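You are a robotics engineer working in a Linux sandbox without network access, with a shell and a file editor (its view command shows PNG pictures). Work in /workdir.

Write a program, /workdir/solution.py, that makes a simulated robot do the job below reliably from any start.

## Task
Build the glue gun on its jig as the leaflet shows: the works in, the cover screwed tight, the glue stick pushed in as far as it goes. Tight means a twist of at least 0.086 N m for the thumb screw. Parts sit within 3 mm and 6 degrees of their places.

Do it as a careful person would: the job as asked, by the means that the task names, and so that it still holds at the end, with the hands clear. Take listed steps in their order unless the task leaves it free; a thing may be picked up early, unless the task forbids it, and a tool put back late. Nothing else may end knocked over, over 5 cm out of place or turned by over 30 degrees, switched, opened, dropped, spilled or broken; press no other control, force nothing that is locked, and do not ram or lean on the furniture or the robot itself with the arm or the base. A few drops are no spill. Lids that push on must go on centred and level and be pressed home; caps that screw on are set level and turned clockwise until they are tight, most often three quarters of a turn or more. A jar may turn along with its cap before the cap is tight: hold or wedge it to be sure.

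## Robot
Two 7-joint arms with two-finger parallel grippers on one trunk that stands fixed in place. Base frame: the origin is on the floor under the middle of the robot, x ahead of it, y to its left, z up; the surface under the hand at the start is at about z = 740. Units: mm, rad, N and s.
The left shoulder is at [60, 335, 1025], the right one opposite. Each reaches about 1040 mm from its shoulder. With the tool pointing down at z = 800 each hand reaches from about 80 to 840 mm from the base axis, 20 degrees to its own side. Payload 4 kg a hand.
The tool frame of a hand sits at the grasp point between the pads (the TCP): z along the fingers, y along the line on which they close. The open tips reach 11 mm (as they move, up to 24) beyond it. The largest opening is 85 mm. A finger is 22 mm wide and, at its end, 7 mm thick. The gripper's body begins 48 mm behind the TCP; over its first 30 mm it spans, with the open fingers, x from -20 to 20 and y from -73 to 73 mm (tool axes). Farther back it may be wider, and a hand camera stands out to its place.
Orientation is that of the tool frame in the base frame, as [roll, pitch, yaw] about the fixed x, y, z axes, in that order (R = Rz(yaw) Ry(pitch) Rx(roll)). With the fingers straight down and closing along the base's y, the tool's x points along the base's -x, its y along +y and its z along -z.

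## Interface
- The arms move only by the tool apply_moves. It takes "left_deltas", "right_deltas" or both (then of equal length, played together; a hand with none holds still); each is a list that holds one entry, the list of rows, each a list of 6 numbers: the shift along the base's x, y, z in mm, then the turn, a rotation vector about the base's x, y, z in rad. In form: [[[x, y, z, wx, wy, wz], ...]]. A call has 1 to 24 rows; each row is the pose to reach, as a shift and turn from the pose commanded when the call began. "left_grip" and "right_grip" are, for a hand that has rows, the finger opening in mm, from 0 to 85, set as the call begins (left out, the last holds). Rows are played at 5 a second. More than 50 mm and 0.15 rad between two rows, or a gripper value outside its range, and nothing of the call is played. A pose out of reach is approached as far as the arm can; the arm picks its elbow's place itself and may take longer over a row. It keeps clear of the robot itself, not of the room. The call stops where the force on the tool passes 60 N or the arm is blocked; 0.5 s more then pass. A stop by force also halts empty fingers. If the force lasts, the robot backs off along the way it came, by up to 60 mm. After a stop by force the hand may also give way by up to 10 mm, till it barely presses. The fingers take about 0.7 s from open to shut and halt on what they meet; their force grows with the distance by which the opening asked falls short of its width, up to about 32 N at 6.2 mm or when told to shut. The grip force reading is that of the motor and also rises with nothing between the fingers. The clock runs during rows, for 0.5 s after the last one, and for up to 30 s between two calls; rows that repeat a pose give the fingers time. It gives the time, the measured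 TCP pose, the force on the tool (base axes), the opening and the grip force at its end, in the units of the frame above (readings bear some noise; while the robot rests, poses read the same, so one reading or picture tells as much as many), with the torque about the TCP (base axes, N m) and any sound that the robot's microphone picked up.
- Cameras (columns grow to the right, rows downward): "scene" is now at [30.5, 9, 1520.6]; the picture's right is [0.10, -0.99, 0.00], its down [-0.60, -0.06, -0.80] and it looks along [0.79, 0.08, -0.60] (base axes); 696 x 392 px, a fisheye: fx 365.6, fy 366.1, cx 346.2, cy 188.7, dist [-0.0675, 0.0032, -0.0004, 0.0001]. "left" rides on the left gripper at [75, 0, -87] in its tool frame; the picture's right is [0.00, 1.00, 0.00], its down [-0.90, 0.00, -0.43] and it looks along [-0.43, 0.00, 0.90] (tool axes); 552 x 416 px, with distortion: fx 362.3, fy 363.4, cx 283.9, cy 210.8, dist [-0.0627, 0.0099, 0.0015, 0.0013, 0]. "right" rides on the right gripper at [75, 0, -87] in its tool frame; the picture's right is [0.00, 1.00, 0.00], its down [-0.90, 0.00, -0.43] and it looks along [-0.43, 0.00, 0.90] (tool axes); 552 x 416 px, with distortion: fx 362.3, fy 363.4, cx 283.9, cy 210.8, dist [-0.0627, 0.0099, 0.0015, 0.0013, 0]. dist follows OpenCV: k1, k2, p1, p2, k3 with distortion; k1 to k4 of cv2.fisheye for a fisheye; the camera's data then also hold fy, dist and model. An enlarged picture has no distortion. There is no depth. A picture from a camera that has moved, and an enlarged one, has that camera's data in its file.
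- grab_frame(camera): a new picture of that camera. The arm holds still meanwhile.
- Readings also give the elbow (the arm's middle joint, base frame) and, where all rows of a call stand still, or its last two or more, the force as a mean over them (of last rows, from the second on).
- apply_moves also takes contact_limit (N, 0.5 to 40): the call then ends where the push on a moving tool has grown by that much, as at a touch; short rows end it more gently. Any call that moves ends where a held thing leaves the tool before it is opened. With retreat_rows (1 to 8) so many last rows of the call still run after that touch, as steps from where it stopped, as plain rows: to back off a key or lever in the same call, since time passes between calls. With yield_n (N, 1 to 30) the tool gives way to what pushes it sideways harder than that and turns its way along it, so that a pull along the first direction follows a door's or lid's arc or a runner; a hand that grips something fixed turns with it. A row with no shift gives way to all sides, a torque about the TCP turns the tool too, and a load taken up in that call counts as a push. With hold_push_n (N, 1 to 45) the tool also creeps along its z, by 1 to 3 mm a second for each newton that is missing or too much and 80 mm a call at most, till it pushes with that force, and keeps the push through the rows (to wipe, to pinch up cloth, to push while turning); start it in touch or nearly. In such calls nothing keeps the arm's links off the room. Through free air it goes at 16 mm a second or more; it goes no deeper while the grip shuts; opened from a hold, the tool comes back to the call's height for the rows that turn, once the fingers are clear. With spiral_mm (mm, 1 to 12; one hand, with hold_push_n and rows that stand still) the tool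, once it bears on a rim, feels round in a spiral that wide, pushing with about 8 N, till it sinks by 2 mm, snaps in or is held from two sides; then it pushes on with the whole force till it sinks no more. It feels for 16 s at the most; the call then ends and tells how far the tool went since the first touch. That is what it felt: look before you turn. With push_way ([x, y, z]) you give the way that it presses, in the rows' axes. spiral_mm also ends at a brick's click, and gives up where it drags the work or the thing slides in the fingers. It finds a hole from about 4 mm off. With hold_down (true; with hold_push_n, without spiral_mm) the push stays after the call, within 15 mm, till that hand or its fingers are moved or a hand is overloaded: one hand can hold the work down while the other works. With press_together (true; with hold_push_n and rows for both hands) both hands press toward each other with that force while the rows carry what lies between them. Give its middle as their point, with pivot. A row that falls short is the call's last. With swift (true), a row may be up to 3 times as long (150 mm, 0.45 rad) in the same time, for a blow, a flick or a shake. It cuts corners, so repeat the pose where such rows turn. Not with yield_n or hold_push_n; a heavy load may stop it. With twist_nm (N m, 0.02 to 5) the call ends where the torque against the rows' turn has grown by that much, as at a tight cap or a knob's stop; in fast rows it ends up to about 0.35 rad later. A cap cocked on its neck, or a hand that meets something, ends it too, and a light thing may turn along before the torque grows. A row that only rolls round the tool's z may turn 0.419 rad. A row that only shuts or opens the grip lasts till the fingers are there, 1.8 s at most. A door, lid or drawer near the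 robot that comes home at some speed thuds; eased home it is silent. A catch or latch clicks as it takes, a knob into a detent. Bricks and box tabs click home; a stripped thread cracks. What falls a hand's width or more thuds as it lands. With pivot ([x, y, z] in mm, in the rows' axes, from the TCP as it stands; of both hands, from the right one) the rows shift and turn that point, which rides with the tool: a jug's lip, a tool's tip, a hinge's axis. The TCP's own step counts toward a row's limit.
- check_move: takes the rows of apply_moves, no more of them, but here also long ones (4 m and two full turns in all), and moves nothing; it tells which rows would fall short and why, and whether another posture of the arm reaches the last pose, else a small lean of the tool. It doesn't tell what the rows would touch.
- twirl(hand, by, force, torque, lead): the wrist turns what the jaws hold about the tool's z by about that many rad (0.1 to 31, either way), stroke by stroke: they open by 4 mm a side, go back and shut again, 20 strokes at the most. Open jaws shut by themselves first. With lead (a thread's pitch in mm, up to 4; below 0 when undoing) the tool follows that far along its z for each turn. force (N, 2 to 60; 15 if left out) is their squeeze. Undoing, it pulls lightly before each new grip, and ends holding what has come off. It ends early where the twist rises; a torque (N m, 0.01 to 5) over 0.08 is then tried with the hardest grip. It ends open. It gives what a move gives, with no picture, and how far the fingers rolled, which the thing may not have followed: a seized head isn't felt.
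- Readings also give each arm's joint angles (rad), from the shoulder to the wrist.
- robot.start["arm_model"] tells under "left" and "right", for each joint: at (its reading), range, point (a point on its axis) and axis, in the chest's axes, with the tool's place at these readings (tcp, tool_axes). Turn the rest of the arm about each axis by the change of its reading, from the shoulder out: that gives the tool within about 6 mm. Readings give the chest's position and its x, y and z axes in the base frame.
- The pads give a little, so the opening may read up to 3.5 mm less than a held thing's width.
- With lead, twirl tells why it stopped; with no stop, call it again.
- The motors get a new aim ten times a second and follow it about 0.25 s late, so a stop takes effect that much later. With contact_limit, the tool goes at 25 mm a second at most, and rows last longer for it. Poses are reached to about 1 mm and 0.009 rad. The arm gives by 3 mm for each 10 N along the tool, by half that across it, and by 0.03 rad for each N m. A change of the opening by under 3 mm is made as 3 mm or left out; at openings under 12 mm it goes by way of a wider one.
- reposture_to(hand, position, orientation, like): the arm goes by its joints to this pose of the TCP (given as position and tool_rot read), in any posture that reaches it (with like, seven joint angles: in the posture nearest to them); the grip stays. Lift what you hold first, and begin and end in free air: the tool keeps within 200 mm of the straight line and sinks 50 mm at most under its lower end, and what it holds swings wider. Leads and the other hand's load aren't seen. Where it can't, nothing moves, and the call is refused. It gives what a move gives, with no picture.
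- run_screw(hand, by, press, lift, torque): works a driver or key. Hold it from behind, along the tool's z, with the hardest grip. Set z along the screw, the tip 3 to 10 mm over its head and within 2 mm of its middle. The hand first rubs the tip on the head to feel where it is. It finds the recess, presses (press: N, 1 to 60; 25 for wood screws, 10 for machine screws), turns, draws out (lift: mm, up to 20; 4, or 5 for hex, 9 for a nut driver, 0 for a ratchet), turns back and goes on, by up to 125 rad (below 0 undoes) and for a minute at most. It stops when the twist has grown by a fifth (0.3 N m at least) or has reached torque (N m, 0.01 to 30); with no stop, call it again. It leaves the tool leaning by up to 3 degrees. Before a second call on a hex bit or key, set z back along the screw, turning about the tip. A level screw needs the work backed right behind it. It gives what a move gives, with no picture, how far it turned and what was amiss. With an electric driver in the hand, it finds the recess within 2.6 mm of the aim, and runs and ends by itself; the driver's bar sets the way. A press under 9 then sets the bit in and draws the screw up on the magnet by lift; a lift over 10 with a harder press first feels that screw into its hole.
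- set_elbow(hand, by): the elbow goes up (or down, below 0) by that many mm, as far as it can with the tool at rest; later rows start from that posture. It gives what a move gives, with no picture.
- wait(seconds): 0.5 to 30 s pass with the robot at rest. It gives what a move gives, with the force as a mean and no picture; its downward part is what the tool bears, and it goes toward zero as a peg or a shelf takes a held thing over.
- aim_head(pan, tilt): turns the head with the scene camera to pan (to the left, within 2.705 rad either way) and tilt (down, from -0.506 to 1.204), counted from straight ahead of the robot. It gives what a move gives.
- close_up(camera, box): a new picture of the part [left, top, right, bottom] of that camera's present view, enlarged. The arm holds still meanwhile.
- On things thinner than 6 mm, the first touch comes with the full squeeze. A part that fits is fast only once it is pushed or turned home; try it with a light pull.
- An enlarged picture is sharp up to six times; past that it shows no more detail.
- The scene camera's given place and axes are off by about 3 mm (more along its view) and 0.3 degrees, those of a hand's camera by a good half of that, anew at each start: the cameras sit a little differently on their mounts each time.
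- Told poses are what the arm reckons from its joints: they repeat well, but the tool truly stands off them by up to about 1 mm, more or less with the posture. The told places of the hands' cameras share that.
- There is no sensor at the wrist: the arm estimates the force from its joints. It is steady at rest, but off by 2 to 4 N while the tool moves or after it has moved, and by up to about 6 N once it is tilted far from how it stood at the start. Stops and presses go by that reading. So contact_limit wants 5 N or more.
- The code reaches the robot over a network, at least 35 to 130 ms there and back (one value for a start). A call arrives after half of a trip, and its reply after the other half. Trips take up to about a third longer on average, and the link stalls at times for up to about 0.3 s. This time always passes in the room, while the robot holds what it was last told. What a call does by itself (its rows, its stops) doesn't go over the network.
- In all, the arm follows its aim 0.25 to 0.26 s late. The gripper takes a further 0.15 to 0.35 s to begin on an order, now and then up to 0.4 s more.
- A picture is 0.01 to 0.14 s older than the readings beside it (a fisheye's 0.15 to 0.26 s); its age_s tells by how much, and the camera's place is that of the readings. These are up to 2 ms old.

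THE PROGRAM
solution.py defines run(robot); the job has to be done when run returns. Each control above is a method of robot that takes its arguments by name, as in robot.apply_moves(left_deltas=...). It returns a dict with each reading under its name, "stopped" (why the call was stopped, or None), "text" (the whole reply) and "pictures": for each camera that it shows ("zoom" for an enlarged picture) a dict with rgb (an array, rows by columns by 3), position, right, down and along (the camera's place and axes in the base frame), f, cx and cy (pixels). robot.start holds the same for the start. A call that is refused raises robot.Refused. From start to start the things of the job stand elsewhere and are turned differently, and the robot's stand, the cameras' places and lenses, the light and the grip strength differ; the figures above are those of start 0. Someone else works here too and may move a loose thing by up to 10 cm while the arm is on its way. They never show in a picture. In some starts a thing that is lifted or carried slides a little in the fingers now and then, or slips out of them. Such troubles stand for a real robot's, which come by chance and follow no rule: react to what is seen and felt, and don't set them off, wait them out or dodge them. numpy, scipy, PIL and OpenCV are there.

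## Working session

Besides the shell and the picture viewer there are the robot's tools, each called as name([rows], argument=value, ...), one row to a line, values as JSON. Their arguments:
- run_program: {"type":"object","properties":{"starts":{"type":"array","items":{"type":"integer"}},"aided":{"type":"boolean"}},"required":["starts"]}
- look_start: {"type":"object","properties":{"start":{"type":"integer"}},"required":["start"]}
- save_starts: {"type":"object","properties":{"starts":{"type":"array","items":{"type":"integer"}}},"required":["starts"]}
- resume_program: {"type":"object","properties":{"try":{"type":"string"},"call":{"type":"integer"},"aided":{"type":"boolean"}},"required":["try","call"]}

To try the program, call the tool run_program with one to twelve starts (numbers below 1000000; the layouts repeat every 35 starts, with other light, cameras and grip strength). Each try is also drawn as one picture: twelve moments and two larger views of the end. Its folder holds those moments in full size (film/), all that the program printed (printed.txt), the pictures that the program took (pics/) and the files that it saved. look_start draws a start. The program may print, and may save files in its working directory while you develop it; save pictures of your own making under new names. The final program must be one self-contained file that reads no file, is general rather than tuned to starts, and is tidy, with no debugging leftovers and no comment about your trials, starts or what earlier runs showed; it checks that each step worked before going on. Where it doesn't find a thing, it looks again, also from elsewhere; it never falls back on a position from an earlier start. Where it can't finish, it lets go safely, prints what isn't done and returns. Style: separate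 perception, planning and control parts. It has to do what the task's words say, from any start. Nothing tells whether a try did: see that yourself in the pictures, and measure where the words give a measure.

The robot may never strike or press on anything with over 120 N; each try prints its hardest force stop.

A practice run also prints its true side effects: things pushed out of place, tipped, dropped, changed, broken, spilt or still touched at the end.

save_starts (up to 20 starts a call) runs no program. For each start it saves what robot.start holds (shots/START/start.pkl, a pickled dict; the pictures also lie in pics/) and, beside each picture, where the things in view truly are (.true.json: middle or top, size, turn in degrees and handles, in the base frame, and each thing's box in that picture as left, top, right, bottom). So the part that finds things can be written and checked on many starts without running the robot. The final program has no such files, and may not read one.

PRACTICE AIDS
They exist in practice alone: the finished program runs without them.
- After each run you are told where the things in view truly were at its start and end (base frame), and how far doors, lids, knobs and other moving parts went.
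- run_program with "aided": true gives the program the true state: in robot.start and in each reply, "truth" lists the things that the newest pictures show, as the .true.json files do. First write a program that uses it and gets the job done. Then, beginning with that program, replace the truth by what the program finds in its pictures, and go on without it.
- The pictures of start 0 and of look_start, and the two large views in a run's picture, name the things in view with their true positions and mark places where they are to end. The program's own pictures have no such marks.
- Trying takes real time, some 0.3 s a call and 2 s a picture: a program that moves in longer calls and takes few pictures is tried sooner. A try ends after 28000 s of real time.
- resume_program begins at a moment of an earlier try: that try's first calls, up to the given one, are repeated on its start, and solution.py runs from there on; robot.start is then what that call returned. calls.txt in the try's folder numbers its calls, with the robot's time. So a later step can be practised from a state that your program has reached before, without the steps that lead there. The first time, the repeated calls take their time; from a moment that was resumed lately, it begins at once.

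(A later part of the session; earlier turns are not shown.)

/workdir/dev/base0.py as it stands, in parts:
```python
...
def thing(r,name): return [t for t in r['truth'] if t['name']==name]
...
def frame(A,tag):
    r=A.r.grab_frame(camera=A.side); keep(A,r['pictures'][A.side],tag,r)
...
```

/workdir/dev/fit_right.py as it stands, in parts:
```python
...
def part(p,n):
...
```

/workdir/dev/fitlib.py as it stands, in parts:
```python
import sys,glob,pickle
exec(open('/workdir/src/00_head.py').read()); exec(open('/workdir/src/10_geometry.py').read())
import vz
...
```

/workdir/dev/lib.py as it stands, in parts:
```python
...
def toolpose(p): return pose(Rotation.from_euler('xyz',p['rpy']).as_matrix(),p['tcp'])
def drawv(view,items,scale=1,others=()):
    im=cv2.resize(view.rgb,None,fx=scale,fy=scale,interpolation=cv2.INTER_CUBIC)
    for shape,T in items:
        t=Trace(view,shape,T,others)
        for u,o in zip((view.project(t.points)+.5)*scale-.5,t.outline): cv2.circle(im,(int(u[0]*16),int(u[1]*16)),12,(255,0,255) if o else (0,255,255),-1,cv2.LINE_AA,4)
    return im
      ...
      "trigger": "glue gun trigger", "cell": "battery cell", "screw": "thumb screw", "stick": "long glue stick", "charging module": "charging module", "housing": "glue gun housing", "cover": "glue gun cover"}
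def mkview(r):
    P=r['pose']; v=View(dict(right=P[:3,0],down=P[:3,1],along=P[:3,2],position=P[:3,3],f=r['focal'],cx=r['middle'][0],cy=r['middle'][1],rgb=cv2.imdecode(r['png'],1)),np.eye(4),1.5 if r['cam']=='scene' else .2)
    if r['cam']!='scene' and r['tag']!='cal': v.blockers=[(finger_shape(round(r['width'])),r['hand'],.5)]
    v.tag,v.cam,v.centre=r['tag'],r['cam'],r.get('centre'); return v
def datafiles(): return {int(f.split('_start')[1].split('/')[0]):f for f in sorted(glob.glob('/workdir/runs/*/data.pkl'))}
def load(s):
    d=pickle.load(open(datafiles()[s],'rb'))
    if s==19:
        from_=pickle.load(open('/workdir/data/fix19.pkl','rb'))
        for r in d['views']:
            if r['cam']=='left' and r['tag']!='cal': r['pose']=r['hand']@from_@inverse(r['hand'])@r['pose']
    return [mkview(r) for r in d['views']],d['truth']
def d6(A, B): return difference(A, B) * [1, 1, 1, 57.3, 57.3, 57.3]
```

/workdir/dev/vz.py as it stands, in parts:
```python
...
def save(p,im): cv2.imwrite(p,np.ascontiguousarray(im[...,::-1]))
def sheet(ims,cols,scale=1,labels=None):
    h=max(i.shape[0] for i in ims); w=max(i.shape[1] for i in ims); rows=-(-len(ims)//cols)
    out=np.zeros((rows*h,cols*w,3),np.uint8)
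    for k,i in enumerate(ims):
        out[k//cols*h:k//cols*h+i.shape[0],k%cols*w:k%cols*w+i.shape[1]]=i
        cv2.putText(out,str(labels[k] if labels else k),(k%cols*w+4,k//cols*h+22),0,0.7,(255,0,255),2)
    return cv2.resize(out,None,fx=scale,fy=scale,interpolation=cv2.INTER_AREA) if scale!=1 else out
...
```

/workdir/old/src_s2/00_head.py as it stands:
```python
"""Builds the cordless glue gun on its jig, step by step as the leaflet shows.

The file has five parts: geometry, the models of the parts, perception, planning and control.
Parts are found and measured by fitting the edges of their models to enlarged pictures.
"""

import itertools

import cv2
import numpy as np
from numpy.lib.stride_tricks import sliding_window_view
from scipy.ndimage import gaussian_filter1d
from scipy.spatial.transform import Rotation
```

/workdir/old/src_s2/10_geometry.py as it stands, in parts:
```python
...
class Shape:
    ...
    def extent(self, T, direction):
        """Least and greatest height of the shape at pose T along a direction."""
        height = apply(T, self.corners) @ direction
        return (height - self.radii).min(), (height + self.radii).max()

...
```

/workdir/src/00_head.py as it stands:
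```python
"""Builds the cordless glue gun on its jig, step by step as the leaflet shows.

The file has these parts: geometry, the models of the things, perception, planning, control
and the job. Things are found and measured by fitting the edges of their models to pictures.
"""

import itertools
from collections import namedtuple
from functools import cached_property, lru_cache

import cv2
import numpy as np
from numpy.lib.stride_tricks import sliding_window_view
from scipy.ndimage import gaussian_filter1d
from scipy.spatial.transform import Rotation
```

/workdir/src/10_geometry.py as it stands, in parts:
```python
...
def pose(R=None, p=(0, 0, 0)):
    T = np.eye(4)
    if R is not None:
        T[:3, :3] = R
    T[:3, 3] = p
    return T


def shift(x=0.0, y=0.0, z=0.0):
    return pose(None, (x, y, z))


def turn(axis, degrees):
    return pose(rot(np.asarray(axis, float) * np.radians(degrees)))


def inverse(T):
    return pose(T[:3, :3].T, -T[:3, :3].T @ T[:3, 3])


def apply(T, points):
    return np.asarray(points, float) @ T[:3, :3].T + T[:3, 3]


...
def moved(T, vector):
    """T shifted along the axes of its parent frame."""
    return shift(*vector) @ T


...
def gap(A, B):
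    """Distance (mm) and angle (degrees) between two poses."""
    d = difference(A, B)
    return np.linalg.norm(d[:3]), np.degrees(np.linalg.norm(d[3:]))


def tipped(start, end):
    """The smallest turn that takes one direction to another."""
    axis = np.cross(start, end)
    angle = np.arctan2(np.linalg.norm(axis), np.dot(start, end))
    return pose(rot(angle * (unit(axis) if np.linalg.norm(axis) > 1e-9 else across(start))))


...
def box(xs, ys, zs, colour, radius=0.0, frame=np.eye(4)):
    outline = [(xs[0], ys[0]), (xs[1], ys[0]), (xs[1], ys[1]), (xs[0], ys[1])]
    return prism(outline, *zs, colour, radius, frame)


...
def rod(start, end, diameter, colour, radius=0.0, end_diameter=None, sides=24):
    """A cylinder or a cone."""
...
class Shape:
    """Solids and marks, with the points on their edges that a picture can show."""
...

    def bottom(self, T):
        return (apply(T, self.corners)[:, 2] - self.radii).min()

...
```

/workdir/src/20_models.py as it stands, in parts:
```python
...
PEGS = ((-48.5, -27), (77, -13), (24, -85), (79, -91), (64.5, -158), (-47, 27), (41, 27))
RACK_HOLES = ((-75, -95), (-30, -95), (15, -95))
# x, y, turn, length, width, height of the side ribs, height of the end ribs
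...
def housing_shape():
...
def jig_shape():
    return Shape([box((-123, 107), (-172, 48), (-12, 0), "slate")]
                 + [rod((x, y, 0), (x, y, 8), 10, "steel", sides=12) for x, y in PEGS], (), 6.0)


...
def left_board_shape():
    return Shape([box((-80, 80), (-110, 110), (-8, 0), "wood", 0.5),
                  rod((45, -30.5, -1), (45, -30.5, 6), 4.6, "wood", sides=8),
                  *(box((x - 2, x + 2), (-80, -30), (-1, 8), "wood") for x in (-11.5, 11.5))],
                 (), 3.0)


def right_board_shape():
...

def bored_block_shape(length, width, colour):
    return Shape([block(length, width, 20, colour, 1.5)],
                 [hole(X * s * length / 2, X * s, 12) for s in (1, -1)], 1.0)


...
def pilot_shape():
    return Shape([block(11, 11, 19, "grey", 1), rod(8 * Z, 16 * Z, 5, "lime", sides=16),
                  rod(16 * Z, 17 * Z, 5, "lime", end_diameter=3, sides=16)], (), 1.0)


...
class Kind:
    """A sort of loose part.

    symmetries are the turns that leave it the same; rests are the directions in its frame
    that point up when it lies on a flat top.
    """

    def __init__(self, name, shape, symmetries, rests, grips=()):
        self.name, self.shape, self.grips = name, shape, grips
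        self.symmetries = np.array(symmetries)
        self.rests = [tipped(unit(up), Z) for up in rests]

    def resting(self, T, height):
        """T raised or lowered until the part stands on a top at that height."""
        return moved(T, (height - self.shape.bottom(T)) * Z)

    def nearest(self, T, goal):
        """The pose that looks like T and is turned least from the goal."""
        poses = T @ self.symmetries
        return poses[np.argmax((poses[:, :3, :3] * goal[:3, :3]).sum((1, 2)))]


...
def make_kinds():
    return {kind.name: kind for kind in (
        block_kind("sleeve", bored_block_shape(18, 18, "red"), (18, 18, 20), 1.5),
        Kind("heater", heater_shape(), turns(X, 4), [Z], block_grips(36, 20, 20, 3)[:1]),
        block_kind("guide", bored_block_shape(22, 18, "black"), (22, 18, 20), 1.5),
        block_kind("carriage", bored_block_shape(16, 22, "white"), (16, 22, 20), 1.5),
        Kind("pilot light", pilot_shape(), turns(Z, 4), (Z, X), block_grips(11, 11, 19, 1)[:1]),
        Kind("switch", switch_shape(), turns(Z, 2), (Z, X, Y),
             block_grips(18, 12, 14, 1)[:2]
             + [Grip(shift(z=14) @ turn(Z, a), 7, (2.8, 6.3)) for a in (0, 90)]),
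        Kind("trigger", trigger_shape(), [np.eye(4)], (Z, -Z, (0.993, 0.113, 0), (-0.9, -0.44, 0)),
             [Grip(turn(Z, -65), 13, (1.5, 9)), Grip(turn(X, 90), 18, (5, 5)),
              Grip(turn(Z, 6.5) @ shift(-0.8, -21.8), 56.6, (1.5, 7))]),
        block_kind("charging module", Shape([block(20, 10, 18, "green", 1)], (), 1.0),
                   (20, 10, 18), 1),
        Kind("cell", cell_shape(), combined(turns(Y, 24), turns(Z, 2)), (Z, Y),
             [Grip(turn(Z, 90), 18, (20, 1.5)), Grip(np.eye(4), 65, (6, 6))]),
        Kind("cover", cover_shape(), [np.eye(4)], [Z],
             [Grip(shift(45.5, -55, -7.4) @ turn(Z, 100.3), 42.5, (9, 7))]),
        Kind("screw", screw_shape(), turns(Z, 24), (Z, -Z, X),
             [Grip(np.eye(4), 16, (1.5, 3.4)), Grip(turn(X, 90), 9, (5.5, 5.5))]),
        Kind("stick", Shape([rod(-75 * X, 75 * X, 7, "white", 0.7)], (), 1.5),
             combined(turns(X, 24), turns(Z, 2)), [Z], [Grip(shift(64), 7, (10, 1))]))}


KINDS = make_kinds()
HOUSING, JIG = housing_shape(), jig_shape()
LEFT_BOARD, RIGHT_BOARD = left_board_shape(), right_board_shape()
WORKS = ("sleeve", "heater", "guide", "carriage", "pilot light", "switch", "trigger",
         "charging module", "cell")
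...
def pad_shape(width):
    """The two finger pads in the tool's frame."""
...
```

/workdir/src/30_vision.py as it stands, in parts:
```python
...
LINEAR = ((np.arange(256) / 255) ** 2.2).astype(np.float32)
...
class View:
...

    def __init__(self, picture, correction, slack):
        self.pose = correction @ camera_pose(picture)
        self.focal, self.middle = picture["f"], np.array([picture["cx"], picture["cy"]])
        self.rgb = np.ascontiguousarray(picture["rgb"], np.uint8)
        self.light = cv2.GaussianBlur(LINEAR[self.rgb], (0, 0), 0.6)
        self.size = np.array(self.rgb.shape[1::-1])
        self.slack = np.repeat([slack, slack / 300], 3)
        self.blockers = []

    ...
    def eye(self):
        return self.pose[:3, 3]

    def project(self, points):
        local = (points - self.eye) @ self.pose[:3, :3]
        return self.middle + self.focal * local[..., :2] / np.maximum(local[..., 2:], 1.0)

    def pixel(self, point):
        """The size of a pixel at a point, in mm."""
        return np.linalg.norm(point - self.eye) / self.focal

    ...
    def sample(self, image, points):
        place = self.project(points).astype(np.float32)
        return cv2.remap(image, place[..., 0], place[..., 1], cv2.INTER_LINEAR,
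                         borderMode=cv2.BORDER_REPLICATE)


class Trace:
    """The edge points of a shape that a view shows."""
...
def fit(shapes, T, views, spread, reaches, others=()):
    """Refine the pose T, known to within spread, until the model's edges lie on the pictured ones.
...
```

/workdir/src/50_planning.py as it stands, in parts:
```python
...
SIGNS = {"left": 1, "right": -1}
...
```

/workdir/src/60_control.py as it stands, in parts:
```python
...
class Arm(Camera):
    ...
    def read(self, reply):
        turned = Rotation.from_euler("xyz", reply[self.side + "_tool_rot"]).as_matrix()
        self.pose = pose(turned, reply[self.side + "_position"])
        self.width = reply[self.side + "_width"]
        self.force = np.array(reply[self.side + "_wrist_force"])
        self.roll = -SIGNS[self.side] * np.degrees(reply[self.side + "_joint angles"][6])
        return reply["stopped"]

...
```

View /workdir/tmp/a.png

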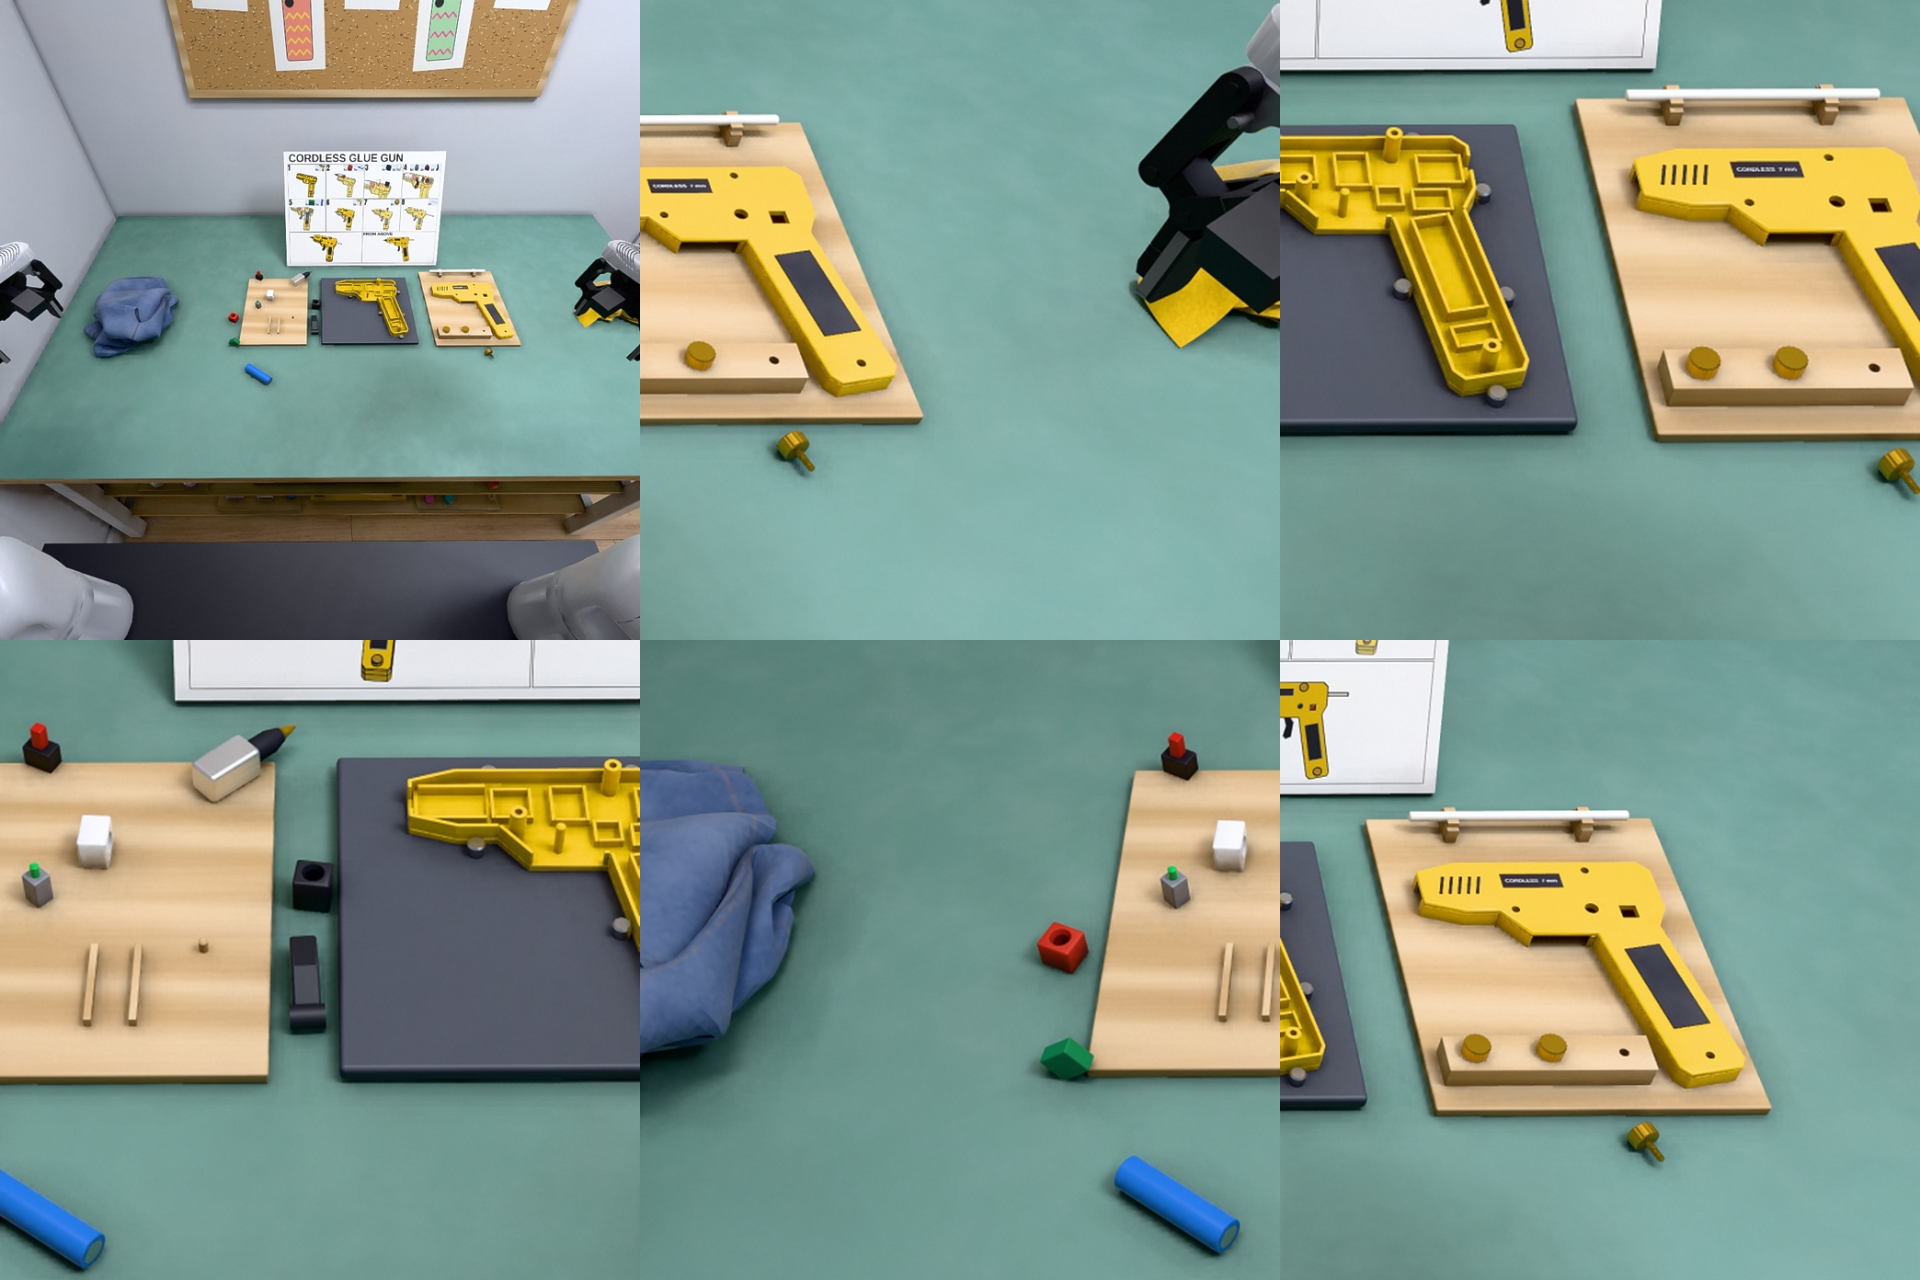

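```bash
cd /workdir && cat > dev/q1.py <<'E'
exec(open('/workdir/dev/lib.py').read())
ims=[]
for s in datafiles():
    V,T=load(s); v=V[8]
    x=[x for x in T if 'leaflet' in x['name'] or 'instr' in x['name']][0]
    h=[x for x in T if 'housing' in x['name']][0]
    if s==0: print(x)
    g=cv2.cvtColor(v.rgb,cv2.COLOR_RGB2HSV)
    print(s,x['centre'],x['size'],x.get('yaw'),x.get('turn'),h['centre'])
    ims.append(v.rgb)
vz.save('/workdir/tmp/a.png',vz.sheet(ims,4,.6,list(datafiles())))
E
python dev/q1.py
```

```text
{'name': 'glue gun leaflet', 'centre': [928.0, -23.0, 873.0], 'size': [420.0, 193.0, 265.0], 'yaw': -89.0, 'tilt': 0, 'foot_top_z': [740.0, 1005.0]}
0 [928.0, -23.0, 873.0] [420.0, 193.0, 265.0] -89.0 None [673.0, -28.0, 765.0]
15 [883.0, -88.0, 873.0] [420.0, 193.0, 265.0] -88.0 None [623.0, -77.0, 765.0]
19 [938.0, -120.0, 873.0] [420.0, 193.0, 265.0] -90.0 None [673.0, -127.0, 765.0]
36 [887.0, -55.0, 873.0] [420.0, 193.0, 265.0] -89.0 None [623.0, -77.0, 765.0]Traceback (most recent call last):
  File "/workdir/dev/q1.py", line 5, in <module>
    x=[x for x in T if 'leaflet' in x['name'] or 'instr' in x['name']][0]
      ~~~~~~~~~~~~~~~~~~~~~~~~~~~~~~~~~~~~~~~~~~~~~~~~~~~~~~~~~~~~~~~~^^^
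IndexError: list index out of range
```

View /workdir/tmp/a.png

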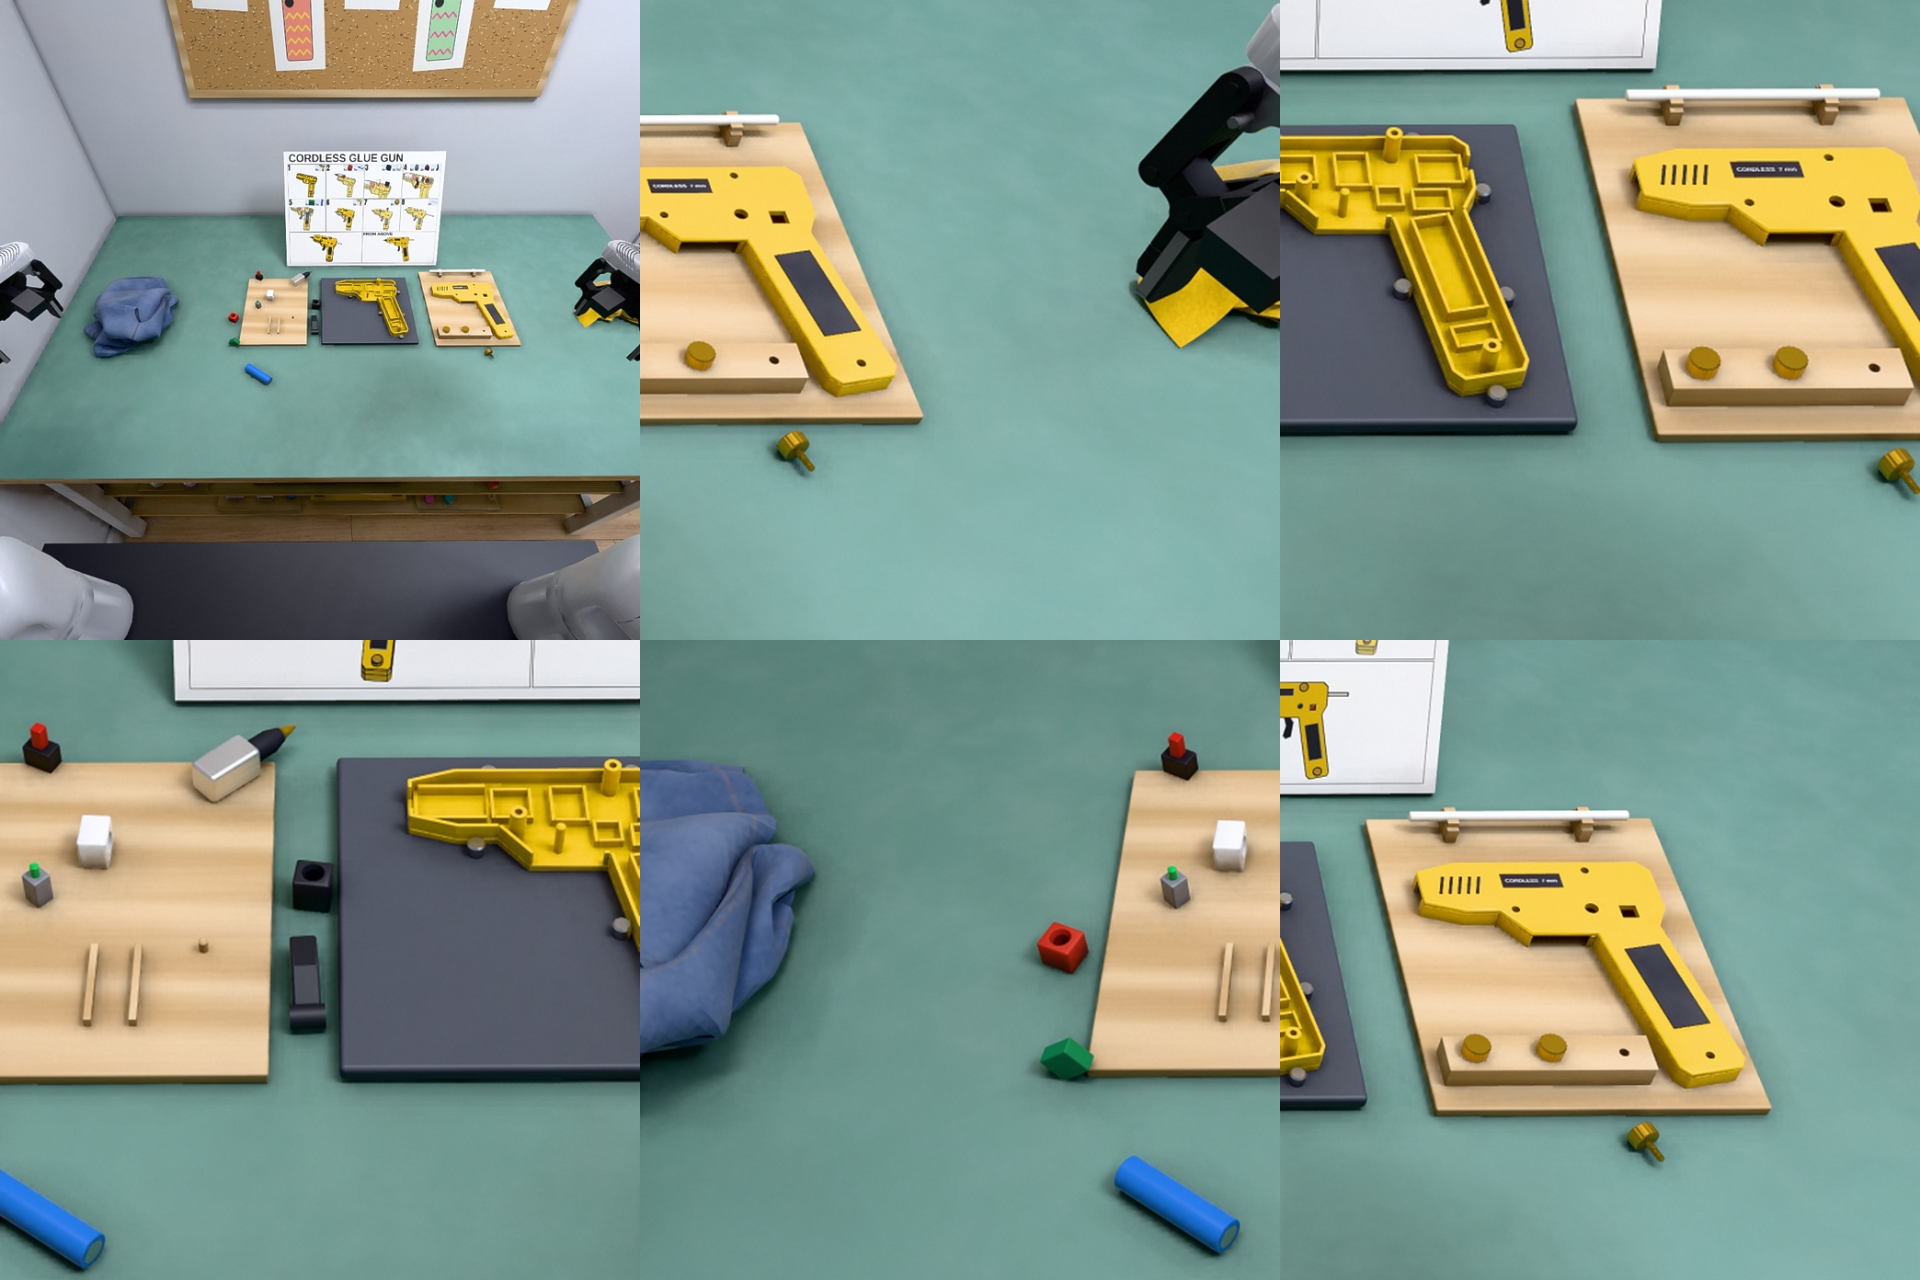

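```bash
cd /workdir && cat > dev/q1.py <<'E'
exec(open('/workdir/dev/lib.py').read())
ims=[]
for s in datafiles():
    V,T=load(s); v=V[8]
    x=[x for x in T if 'leaflet' in x['name']]
    # corners of the white sheet
    g=v.rgb.min(2).astype(float); n,lab,st,cen=cv2.connectedComponentsWithStats(cv2.morphologyEx((g>np.percentile(g,85)*.88).astype(np.uint8),cv2.MORPH_CLOSE,np.ones((7,7))))
    k=1+st[1:,4].argmax(); hull=cv2.convexHull(np.argwhere(lab==k)[:,::-1].astype(np.int32)); q=cv2.approxPolyDP(hull,12,True)[:,0]
    rays=np.c_[(q-v.middle)/v.focal,np.ones(len(q))]@v.pose[:3,:3].T
    out=[]
    for r,p in zip(rays,q):
        z=742 if p[1]>q[:,1].mean() else 1004
        out.append(v.eye+r*(z-v.eye[2])/r[2])
    print(s,x and (x[0]['centre'],x[0]['yaw']),np.round(out)[:,:2].tolist())
    ims.append(v.rgb)
vz.save('/workdir/tmp/a.png',vz.sheet(ims,4,.5,list(datafiles())))
E
python dev/q1.py
```

```text
0 ([928.0, -23.0, 873.0], -89.0) [[1252.0, -385.0], [925.0, -315.0], [838.0, -232.0], [834.0, 189.0], [983.0, 189.0], [1247.0, 33.0]]
15 ([883.0, -88.0, 873.0], -88.0) [[960.0, -293.0], [809.0, -295.0], [798.0, 127.0], [950.0, 131.0]]
19 ([938.0, -120.0, 873.0], -90.0) [[990.0, -325.0], [845.0, -327.0], [843.0, 93.0], [989.0, 93.0]]
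36 ([887.0, -55.0, 873.0], -89.0) [[951.0, -262.0], [804.0, -266.0], [793.0, 155.0], [942.0, 158.0]]
39 [] [[942.0, -249.0], [796.0, -247.0], [800.0, 172.0], [946.0, 170.0]]
40 ([891.0, -7.0, 873.0], -90.0) [[1179.0, -383.0], [808.0, -301.0], [792.0, -217.0], [790.0, 201.0], [931.0, 201.0], [1168.0, 1.0]]
42 [] [[965.0, -241.0], [820.0, -251.0], [791.0, 168.0], [936.0, 177.0]]
43 [] [[1000.0, -185.0], [857.0, -193.0], [835.0, 225.0], [978.0, 231.0]]
44 ([884.0, -66.0, 873.0], -88.0) [[952.0, -270.0], [803.0, -277.0], [786.0, 144.0], [933.0, 151.0]]
48 [] [[931.0, -226.0], [789.0, -224.0], [799.0, 193.0], [940.0, 188.0]]
49 ([937.0, 96.0, 873.0], -90.0) [[998.0, -116.0], [852.0, -116.0], [852.0, 304.0], [998.0, 303.0]]
57 ([931.0, -6.0, 873.0], -90.0) [[988.0, -217.0], [840.0, -218.0], [835.0, 202.0], [979.0, 203.0]]
```

View /workdir/tmp/a.png

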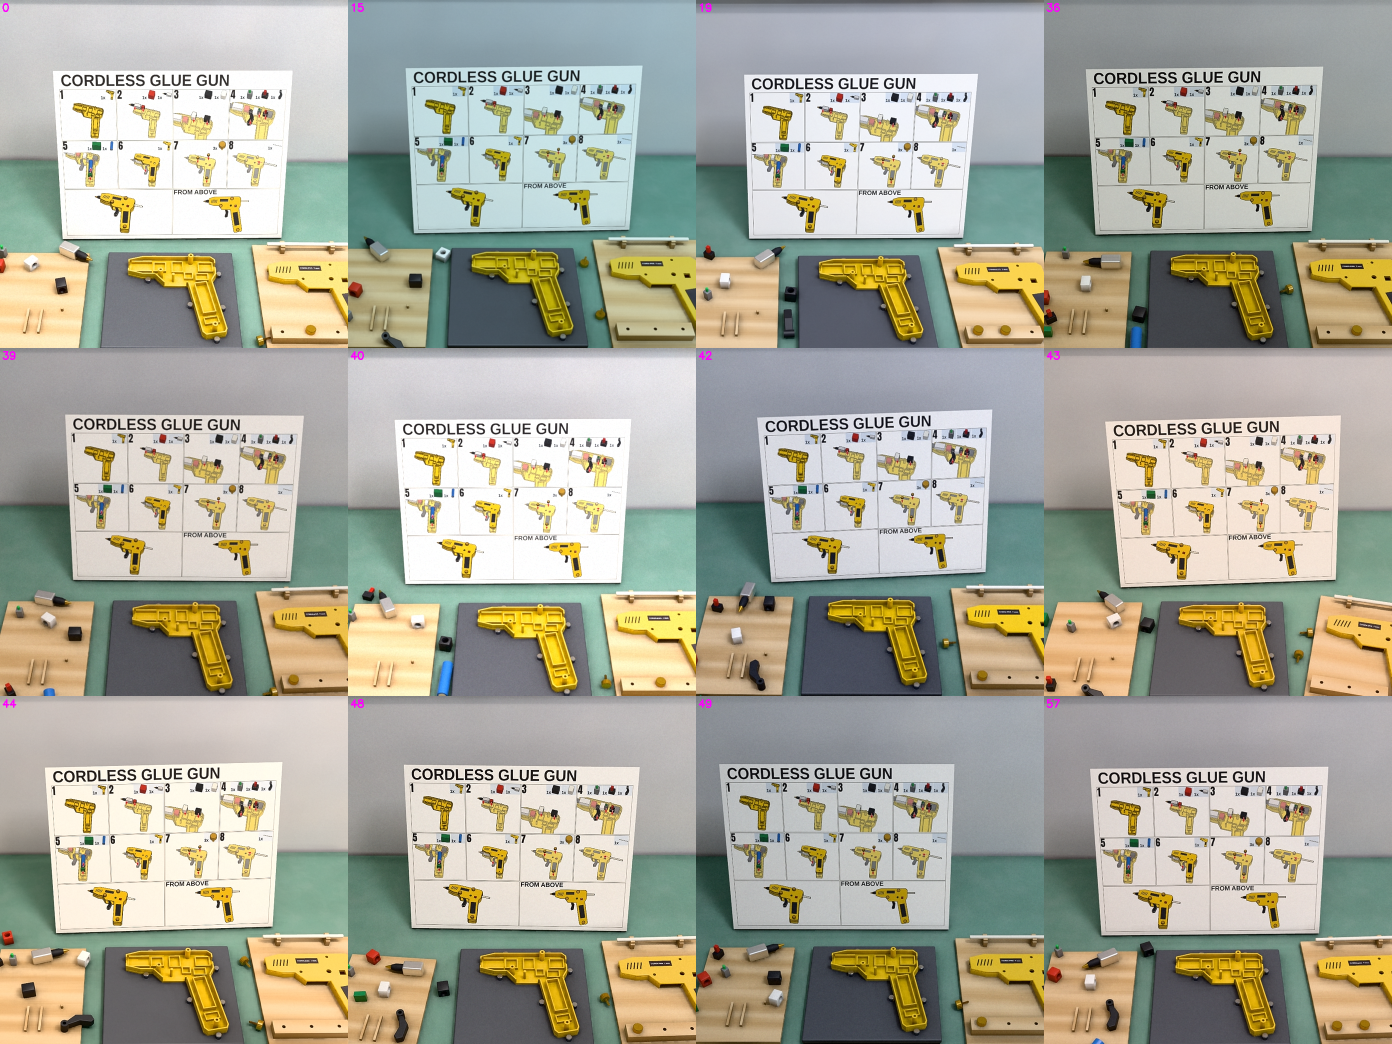

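```bash
cd /workdir && python - <<'E'
import re
p='src/20_models.py'; s=open(p).read()
s=s.replace('''rod(8 * Z, 16 * Z, 5, "lime", sides=16),
                  rod(16 * Z, 17 * Z, 5, "lime", end_diameter=3, sides=16)]''','''rod(8 * Z, 16 * Z, 5, "green", sides=16),
                  rod(16 * Z, 17 * Z, 5, "green", end_diameter=3, sides=16)]''')
s=s.replace('''def bored_block_shape(''','''def leaflet_shape():
    return Shape([box((0, 3), (-210, 210), (1.5, 301), "white", 0, turn(Y, LEAFLET_LEAN))], (), 6.0)


def bored_block_shape(''')
s=s.replace('''RACK_HOLES =''','''LEAFLET_LEAN = 29.0
RACK_HOLES =''')
s=s.replace('''    """A sort of loose part.
''','''    """A sort of thing.
''')
s=s.replace('''    def __init__(self, name, shape, symmetries, rests, grips=()):''','''    def __init__(self, name, shape, symmetries=(np.eye(4),), rests=(Z,), grips=()):''')
s=s.replace('''    return {kind.name: kind for kind in (
''','''    return {kind.name: kind for kind in (
        Kind("jig", jig_shape()), Kind("housing", housing_shape()), Kind("leaflet", leaflet_shape()),
        Kind("left board", left_board_shape()), Kind("right board", right_board_shape()),
''')
s=s.replace('''HOUSING, JIG = housing_shape(), jig_shape()
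LEFT_BOARD, RIGHT_BOARD = left_board_shape(), right_board_shape()
''','')
open(p,'w').write(s)

p='src/30_vision.py'; s=open(p).read()
s=s.replace('''    def __init__(self, picture, correction, slack):''','''    def __init__(self, picture, correction, slack, gain):''')
s=s.replace('''        self.rgb = np.ascontiguousarray(picture["rgb"], np.uint8)
        self.light = cv2.GaussianBlur(LINEAR[self.rgb], (0, 0), 0.6)
        self.size = np.array(self.rgb.shape[1::-1])''','''        self.light = cv2.GaussianBlur(LINEAR[picture["rgb"]] * np.float32(gain), (0, 0), 0.6)
        self.size = np.array(self.light.shape[1::-1])''')
s=s.replace('''    def pixel(self, point):''','''    def cast(self, place, height):
        """The point at a height that a place in the picture shows."""
        ray = self.pose[:3, :3] @ np.r_[(place - self.middle) / self.focal, 1]
        return self.eye + ray * (height - self.eye[2]) / min(ray[2], -1e-3)

    def pixel(self, point):''')
open(p,'w').write(s)

p='dev/lib.py'; s=open(p).read()
s=s.replace("def drawv(view,items,scale=1,others=()):\n    im=cv2.resize(view.rgb,","def rgb(view): return (np.clip(view.light,0,1)**(1/2.2)*255).astype(np.uint8)\ndef drawv(view,items,scale=1,others=()):\n    im=cv2.resize(rgb(view),")
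s=s.replace("def mkview(r):","def mkview(r,gain=1):").replace("1.5 if r['cam']=='scene' else .2)","1.5 if r['cam']=='scene' else .5,gain)")
s=s.replace("    return [mkview(r) for r in d['views']],d['truth']","""    g={}; w=mkview(d['views'][0]); g['scene']=white_balance(w,np.array([400,0,740.]),(50,300))
    for cam in SIGNS: g[cam]=np.array(TABLE_TONE)/np.median(mkview([r for r in d['views'] if r['cam']==cam and r['tag']=='cal'][1]).light[20:200,230:320].reshape(-1,3),0)
    return [mkview(r,g[r['cam']]) for r in d['views']],d['truth']""")
open(p,'w').write(s)
E
cat > src/35_match.py <<'E'


TABLE_TONE = (0.20, 0.36, 0.27)
# The ranges of each colour's redness, yellowness and lightness (logarithms, white-balanced).
COLOURS = {"black": ((-0.5, 0.7), (-0.5, 1.0), (-7.0, -3.3)),
           "red": ((1.5, 6.0), (0.5, 4.0), (-5.0, 0.0)),
           "blue": ((-4.0, -1.1), (-3.5, -1.3), (-4.0, 0.0)),
           "green": ((-6.0, -1.3), (-0.7, 2.5), (-5.0, 0.0)),
           "yellow": ((0.1, 1.0), (1.8, 6.0), (-4.0, 0.0)),
           "brass": ((-0.1, 1.2), (1.6, 6.0), (-4.6, -1.0)),
           "white": ((-0.2, 0.35), (-0.3, 0.8), (-1.8, 1.0)),
           "grey": ((-0.25, 0.4), (-0.3, 0.9), (-3.6, -1.3)),
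           "steel": ((-0.25, 0.4), (-0.3, 1.0), (-2.6, 1.0)),
           "slate": ((-0.2, 0.15), (-0.4, 0.1), (-3.1, -1.7)),
           "wood": ((0.3, 0.7), (0.7, 1.4), (-2.2, -0.3)),
           "table": ((-0.9, -0.42), (-0.3, 0.3), (-3.0, -0.6))}
BACKDROP = ("table", "wood", "slate")


def white_balance(view, spot, extent):
    """The gain that gives its true colour to the bare table around a spot."""
    ticks = np.linspace(-1, 1, 15)
    points = spot + np.stack(np.meshgrid(ticks * extent[0], ticks * extent[1], 0), -1)[:, :, 0]
    return np.array(TABLE_TONE) / np.median(view.sample(view.light, points), axis=(0, 1))


def colour_maps(light):
    """How surely each pixel has each of the colours, from 0 to 1."""
    red, green, blue = np.moveaxis(np.log(light + 0.004), -1, 0)
    traits = red - green, (red + green) / 2 - blue, (red + green + blue) / 3
    fits = {name: np.exp(-sum(((trait - trait.clip(*limits)) / soft) ** 2
                              for trait, limits, soft in zip(traits, ranges, (0.15, 0.25, 0.35))))
            for name, ranges in COLOURS.items()}
    return {name: own / (1 + 2 * sum(fits[other] for other in BACKDROP if other != name))
            for name, own in fits.items()}


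def edge_maps(light, directions):
    """How clearly an edge of each direction runs through each pixel."""
    tone = cv2.GaussianBlur((light + 0.004) ** 0.35, (0, 0), 0.6)
    dx, dy = (cv2.Sobel(tone, cv2.CV_32F, i, 1 - i) / 8 for i in (1, 0))
    maps = []
    for angle in np.arange(directions) * np.pi / directions:
        c, s = np.float32([np.cos(angle), np.sin(angle)])
        edge = np.linalg.norm(c * dx + s * dy, axis=2) - np.linalg.norm(c * dy - s * dx, axis=2)
        edge = np.maximum(edge, 0)
        edge *= edge / (cv2.dilate(edge, np.ones((5, 5))) + 1e-6)
        maps.append(edge / (edge + 0.012))
    return maps


@lru_cache(maxsize=None)
def attitudes(kind, step, leaning):
    """The distinct ways, step degrees apart, in which a thing may lie: flat, or leaning."""
    tips = kind.rests
    if leaning:
        rank = np.arange(140)
        height, angle = 1 - (2 * rank + 1) / 140, rank * np.pi * (3 - np.sqrt(5))
        ups = np.c_[np.cos(angle), np.sin(angle)] * np.sqrt(1 - height ** 2)[:, None]
        tips = [tipped(np.r_[up, z], Z) for up, z in zip(ups, height)]
    kept, alike = [], np.zeros((0, 16))
    for tip, yaw in itertools.product(tips, np.arange(0, 360, step)):
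        T = turn(Z, yaw) @ tip
        if not (alike @ T.ravel() > 2 + 2 * np.cos(np.radians(0.75 * step))).any():
            kept.append(T)
            alike = np.vstack([alike, (T @ kind.symmetries).reshape(-1, 16)])
    return kept


class Cues:
    """Coarse maps of a view's edges and colours, less the colours that known things explain."""

    DIRECTIONS = 8

    def __init__(self, view, spot, cell, known=()):
        self.view, self.cell = view, max(cell, view.pixel(spot))
        size = np.round(view.size * view.pixel(spot) / self.cell).astype(int)
        self.scale = size / view.size
        light = cv2.resize(view.light, tuple(size), interpolation=cv2.INTER_AREA)
        colours, free = colour_maps(light), np.ones(size[::-1], np.float32)
        for shape, T in known:
            patches = [(s.colour, s.corners, s.radius) for s in shape.solids]
            for colour, corners, radius in patches + [("", m.outline, 0) for m in shape.marks]:
                hull = cv2.convexHull(np.round(self.place(apply(T, corners))).astype(np.int32))
                inside = cv2.fillConvexPoly(np.zeros_like(free), hull, 1)
                cv2.polylines(inside, [hull], True, 1, 1 + int(2 * (radius + 1) / self.cell))
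                if colour not in BACKDROP:
                    free *= 1 - inside * (np.minimum(3 * colours[colour], 1) if colour else 1)
        self.maps = np.array(edge_maps(light, self.DIRECTIONS) + [c * free for c in colours.values()])

    def place(self, points):
        return (self.view.project(points) + 0.5) * self.scale - 0.5

    def layer(self, colour):
        return self.DIRECTIONS + list(COLOURS).index(colour)

    def spots(self, kind, floor):
        """Points where the colours suit a thing, the best first."""
        shape, response = kind.shape, 0.0
        sigma = shape.reach / 2.5 / self.cell
        for colour, area in shape.areas.items():
            near, far = (gaussian_filter(self.maps[self.layer(colour)], sigma * k, truncate=3)
                         for k in (1, 2.5))
            expected = min(area / (2 * np.pi * (sigma * self.cell) ** 2), 1) / 3
            response += np.clip((near - far) / expected, -1, 1) + 0.1 * near
        y, x = np.nonzero((response == maximum_filter(response, int(2 * sigma) | 1)) & (response > 0.2))
        height = floor + shape.centre[2] - shape.bottom(np.eye(4))
        return [(response[j, i], self.view.cast((np.array([i, j]) + 0.5) / self.scale - 0.5, height))
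                for i, j in zip(x, y)]

    def votes(self, shape, T, shifts, others):
        """How well the shape matches at T when it is moved by each of the shifts."""
        trace = Trace(self.view, shape, T, others)
        if not len(trace.points):
            return np.zeros(len(shifts))
        places = self.place(trace.points)
        dx, dy = (self.place(trace.points + trace.along) - places).T
        lengths, rim = np.hypot(dx, dy) * trace.length * self.cell, trace.outline
        slopes = np.round(np.arctan2(dx, -dy) / np.pi * self.DIRECTIONS).astype(int) % self.DIRECTIONS
        tints = np.array([self.layer(s.colour) for s in shape.solids])[trace.owner[rim]]
        aside = (self.place(trace.points + trace.side * 1.5 * self.cell) - places)[rim]
        places = np.vstack([places, places[rim] - aside, places[rim] + aside])
        edges = np.where(rim, 1, 0.5) * lengths
        weights = np.r_[edges, 0.6 * lengths[rim], -0.3 * lengths[rim]]

        centre = apply(T, shape.centre)
        moves = np.round(self.place(centre + shifts) - self.place(centre)).astype(int)
        low = moves.min(0)
        size = np.minimum(np.ptp(moves, axis=0) + 1, self.maps.shape[:0:-1])
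        windows = sliding_window_view(self.maps, size[::-1], axis=(1, 2))
        x, y = np.clip(np.round(places).astype(int) + low, 0, np.array(windows.shape[2:0:-1]) - 1).T
        total = np.tensordot(weights.astype(np.float32), windows[np.r_[slopes, tints, tints], y, x], 1)
        x, y = np.minimum(moves - low, size - 1).T
        return total[y, x] - 0.3 * edges.sum() - 0.15 * lengths[rim].sum()


def match(kind, cues, spot, span, floors, leaning=False, others=()):
    """Scored poses of a thing within span of a spot, its lowest point at one of the floors."""
    shape, cell = kind.shape, cues[0].cell
    ticks = np.arange(-span, span + cell / 2, cell)
    shifts = np.stack(np.meshgrid(ticks, ticks, floors - np.mean(floors)), -1).reshape(-1, 3)
    step = 16 if leaning else int(np.clip(np.degrees(2.4 * cell / shape.reach), 3, 15))
    found, best = [], []
    for T in attitudes(kind, step, leaning):
        T = kind.resting(moved(T, spot - apply(T, shape.centre)), np.mean(floors))
        votes = sum(c.votes(shape, T, shifts, others) for c in cues)
        found.append((votes.max(), moved(T, shifts[votes.argmax()])))
    for score, T in sorted(found, key=lambda item: -item[0]):
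        if len(best) < 4 and all(gap(kind.nearest(T, other), other)[1] > 25 for _, other in best):
            best.append((score, T))
    return best


def evidence(shape, T, views, others=()):
    """The share of a shape's edges that the views show, and the length (mm) by which they win."""
    shown = length = 0.0
    for view in views:
        trace = Trace(view, shape, T, others)
        if len(trace.points) > 5:
            slack = 0.25 + 0.6 * trace.pixel
            error, contrast = trace.edges(2 * slack)
            weights = np.where(trace.outline, 1, 0.5) * trace.length
            shown += weights @ (contrast / (contrast + 4) * np.exp(-(error / slack) ** 2 / 2))
            length += weights.sum()
    return shown / max(length, 1.0), shown - 0.3 * length


def mount_error(widths, views):
    """How a hand camera sits off its told place, from views of the pads in the tool's frame."""
    shapes, results = [pad_shape(width) for width in widths], []
    for guess in itertools.product((-2.5, 2.5), (-4, 0, 4), (-2.5, 2.5)):
        T = fit(shapes, shift(*guess), views, [3] * 3 + [0.002] * 3, (4, 3, 2, 2, 1.5, 1, 1, 0.5))
        results.append((sum(evidence(s, T, [view])[0] for s, view in zip(shapes, views)), T))
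    share, T = max(results, key=lambda result: result[0])
    T = fit(shapes, shift(*T[:3, 3]), views, [3] * 3 + [0.002] * 3, (1, 0.5, 0.5, 0.3, 0.3))
    return inverse(T), share / len(views)
E
python - <<'E'
p='/workdir/src/00_head.py'; s=open(p).read()
s=s.replace("from scipy.ndimage import gaussian_filter1d\n","from scipy.ndimage import gaussian_filter, gaussian_filter1d, maximum_filter\nfrom scipy.spatial import ConvexHull\n")
open(p,'w').write(s)
p='/workdir/src/10_geometry.py'; s=open(p).read()
s=s.replace('''    def bottom(self, T):''','''    @cached_property
    def areas(self):
        """The mean area that each of the colours takes up in a picture."""
        return {colour: ConvexHull(np.vstack([s.corners for s in self.solids if s.colour == colour])).area / 4
                for colour in {s.colour for s in self.solids}}

    def bottom(self, T):''')
open(p,'w').write(s)
E
cat > dev/q1.py <<'E'
exec(open('/workdir/dev/lib.py').read())
PAL=dict(black=(0,0,0),red=(255,0,0),blue=(0,0,255),green=(0,255,0),yellow=(255,255,0),brass=(200,120,0),white=(255,255,255),grey=(150,150,150),steel=(200,200,255),slate=(70,70,110),wood=(220,180,140),table=(0,110,100))
ims=[]
for s in (15,40,43,49):
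    V,T=load(s)
    for v in (V[0],V[3],V[2]):
        c=Cues(v,np.array([650,0,750.]),1.2 if v is not V[0] else 3); m=c.maps[8:]
        im=np.array([PAL[k] for k in COLOURS],float)[m.argmax(0)]; w=m.max(0)[...,None]; im=np.where(w>.3,im,(255,0,255)).astype(np.uint8)
        ims+=[cv2.resize(rgb(v),(330,330),interpolation=cv2.INTER_AREA),cv2.resize(im,(330,330),interpolation=cv2.INTER_NEAREST)]
vz.save('/workdir/tmp/a.png',vz.sheet(ims,6,1))
E
python dev/q1.py
```

```text
(no output)
```

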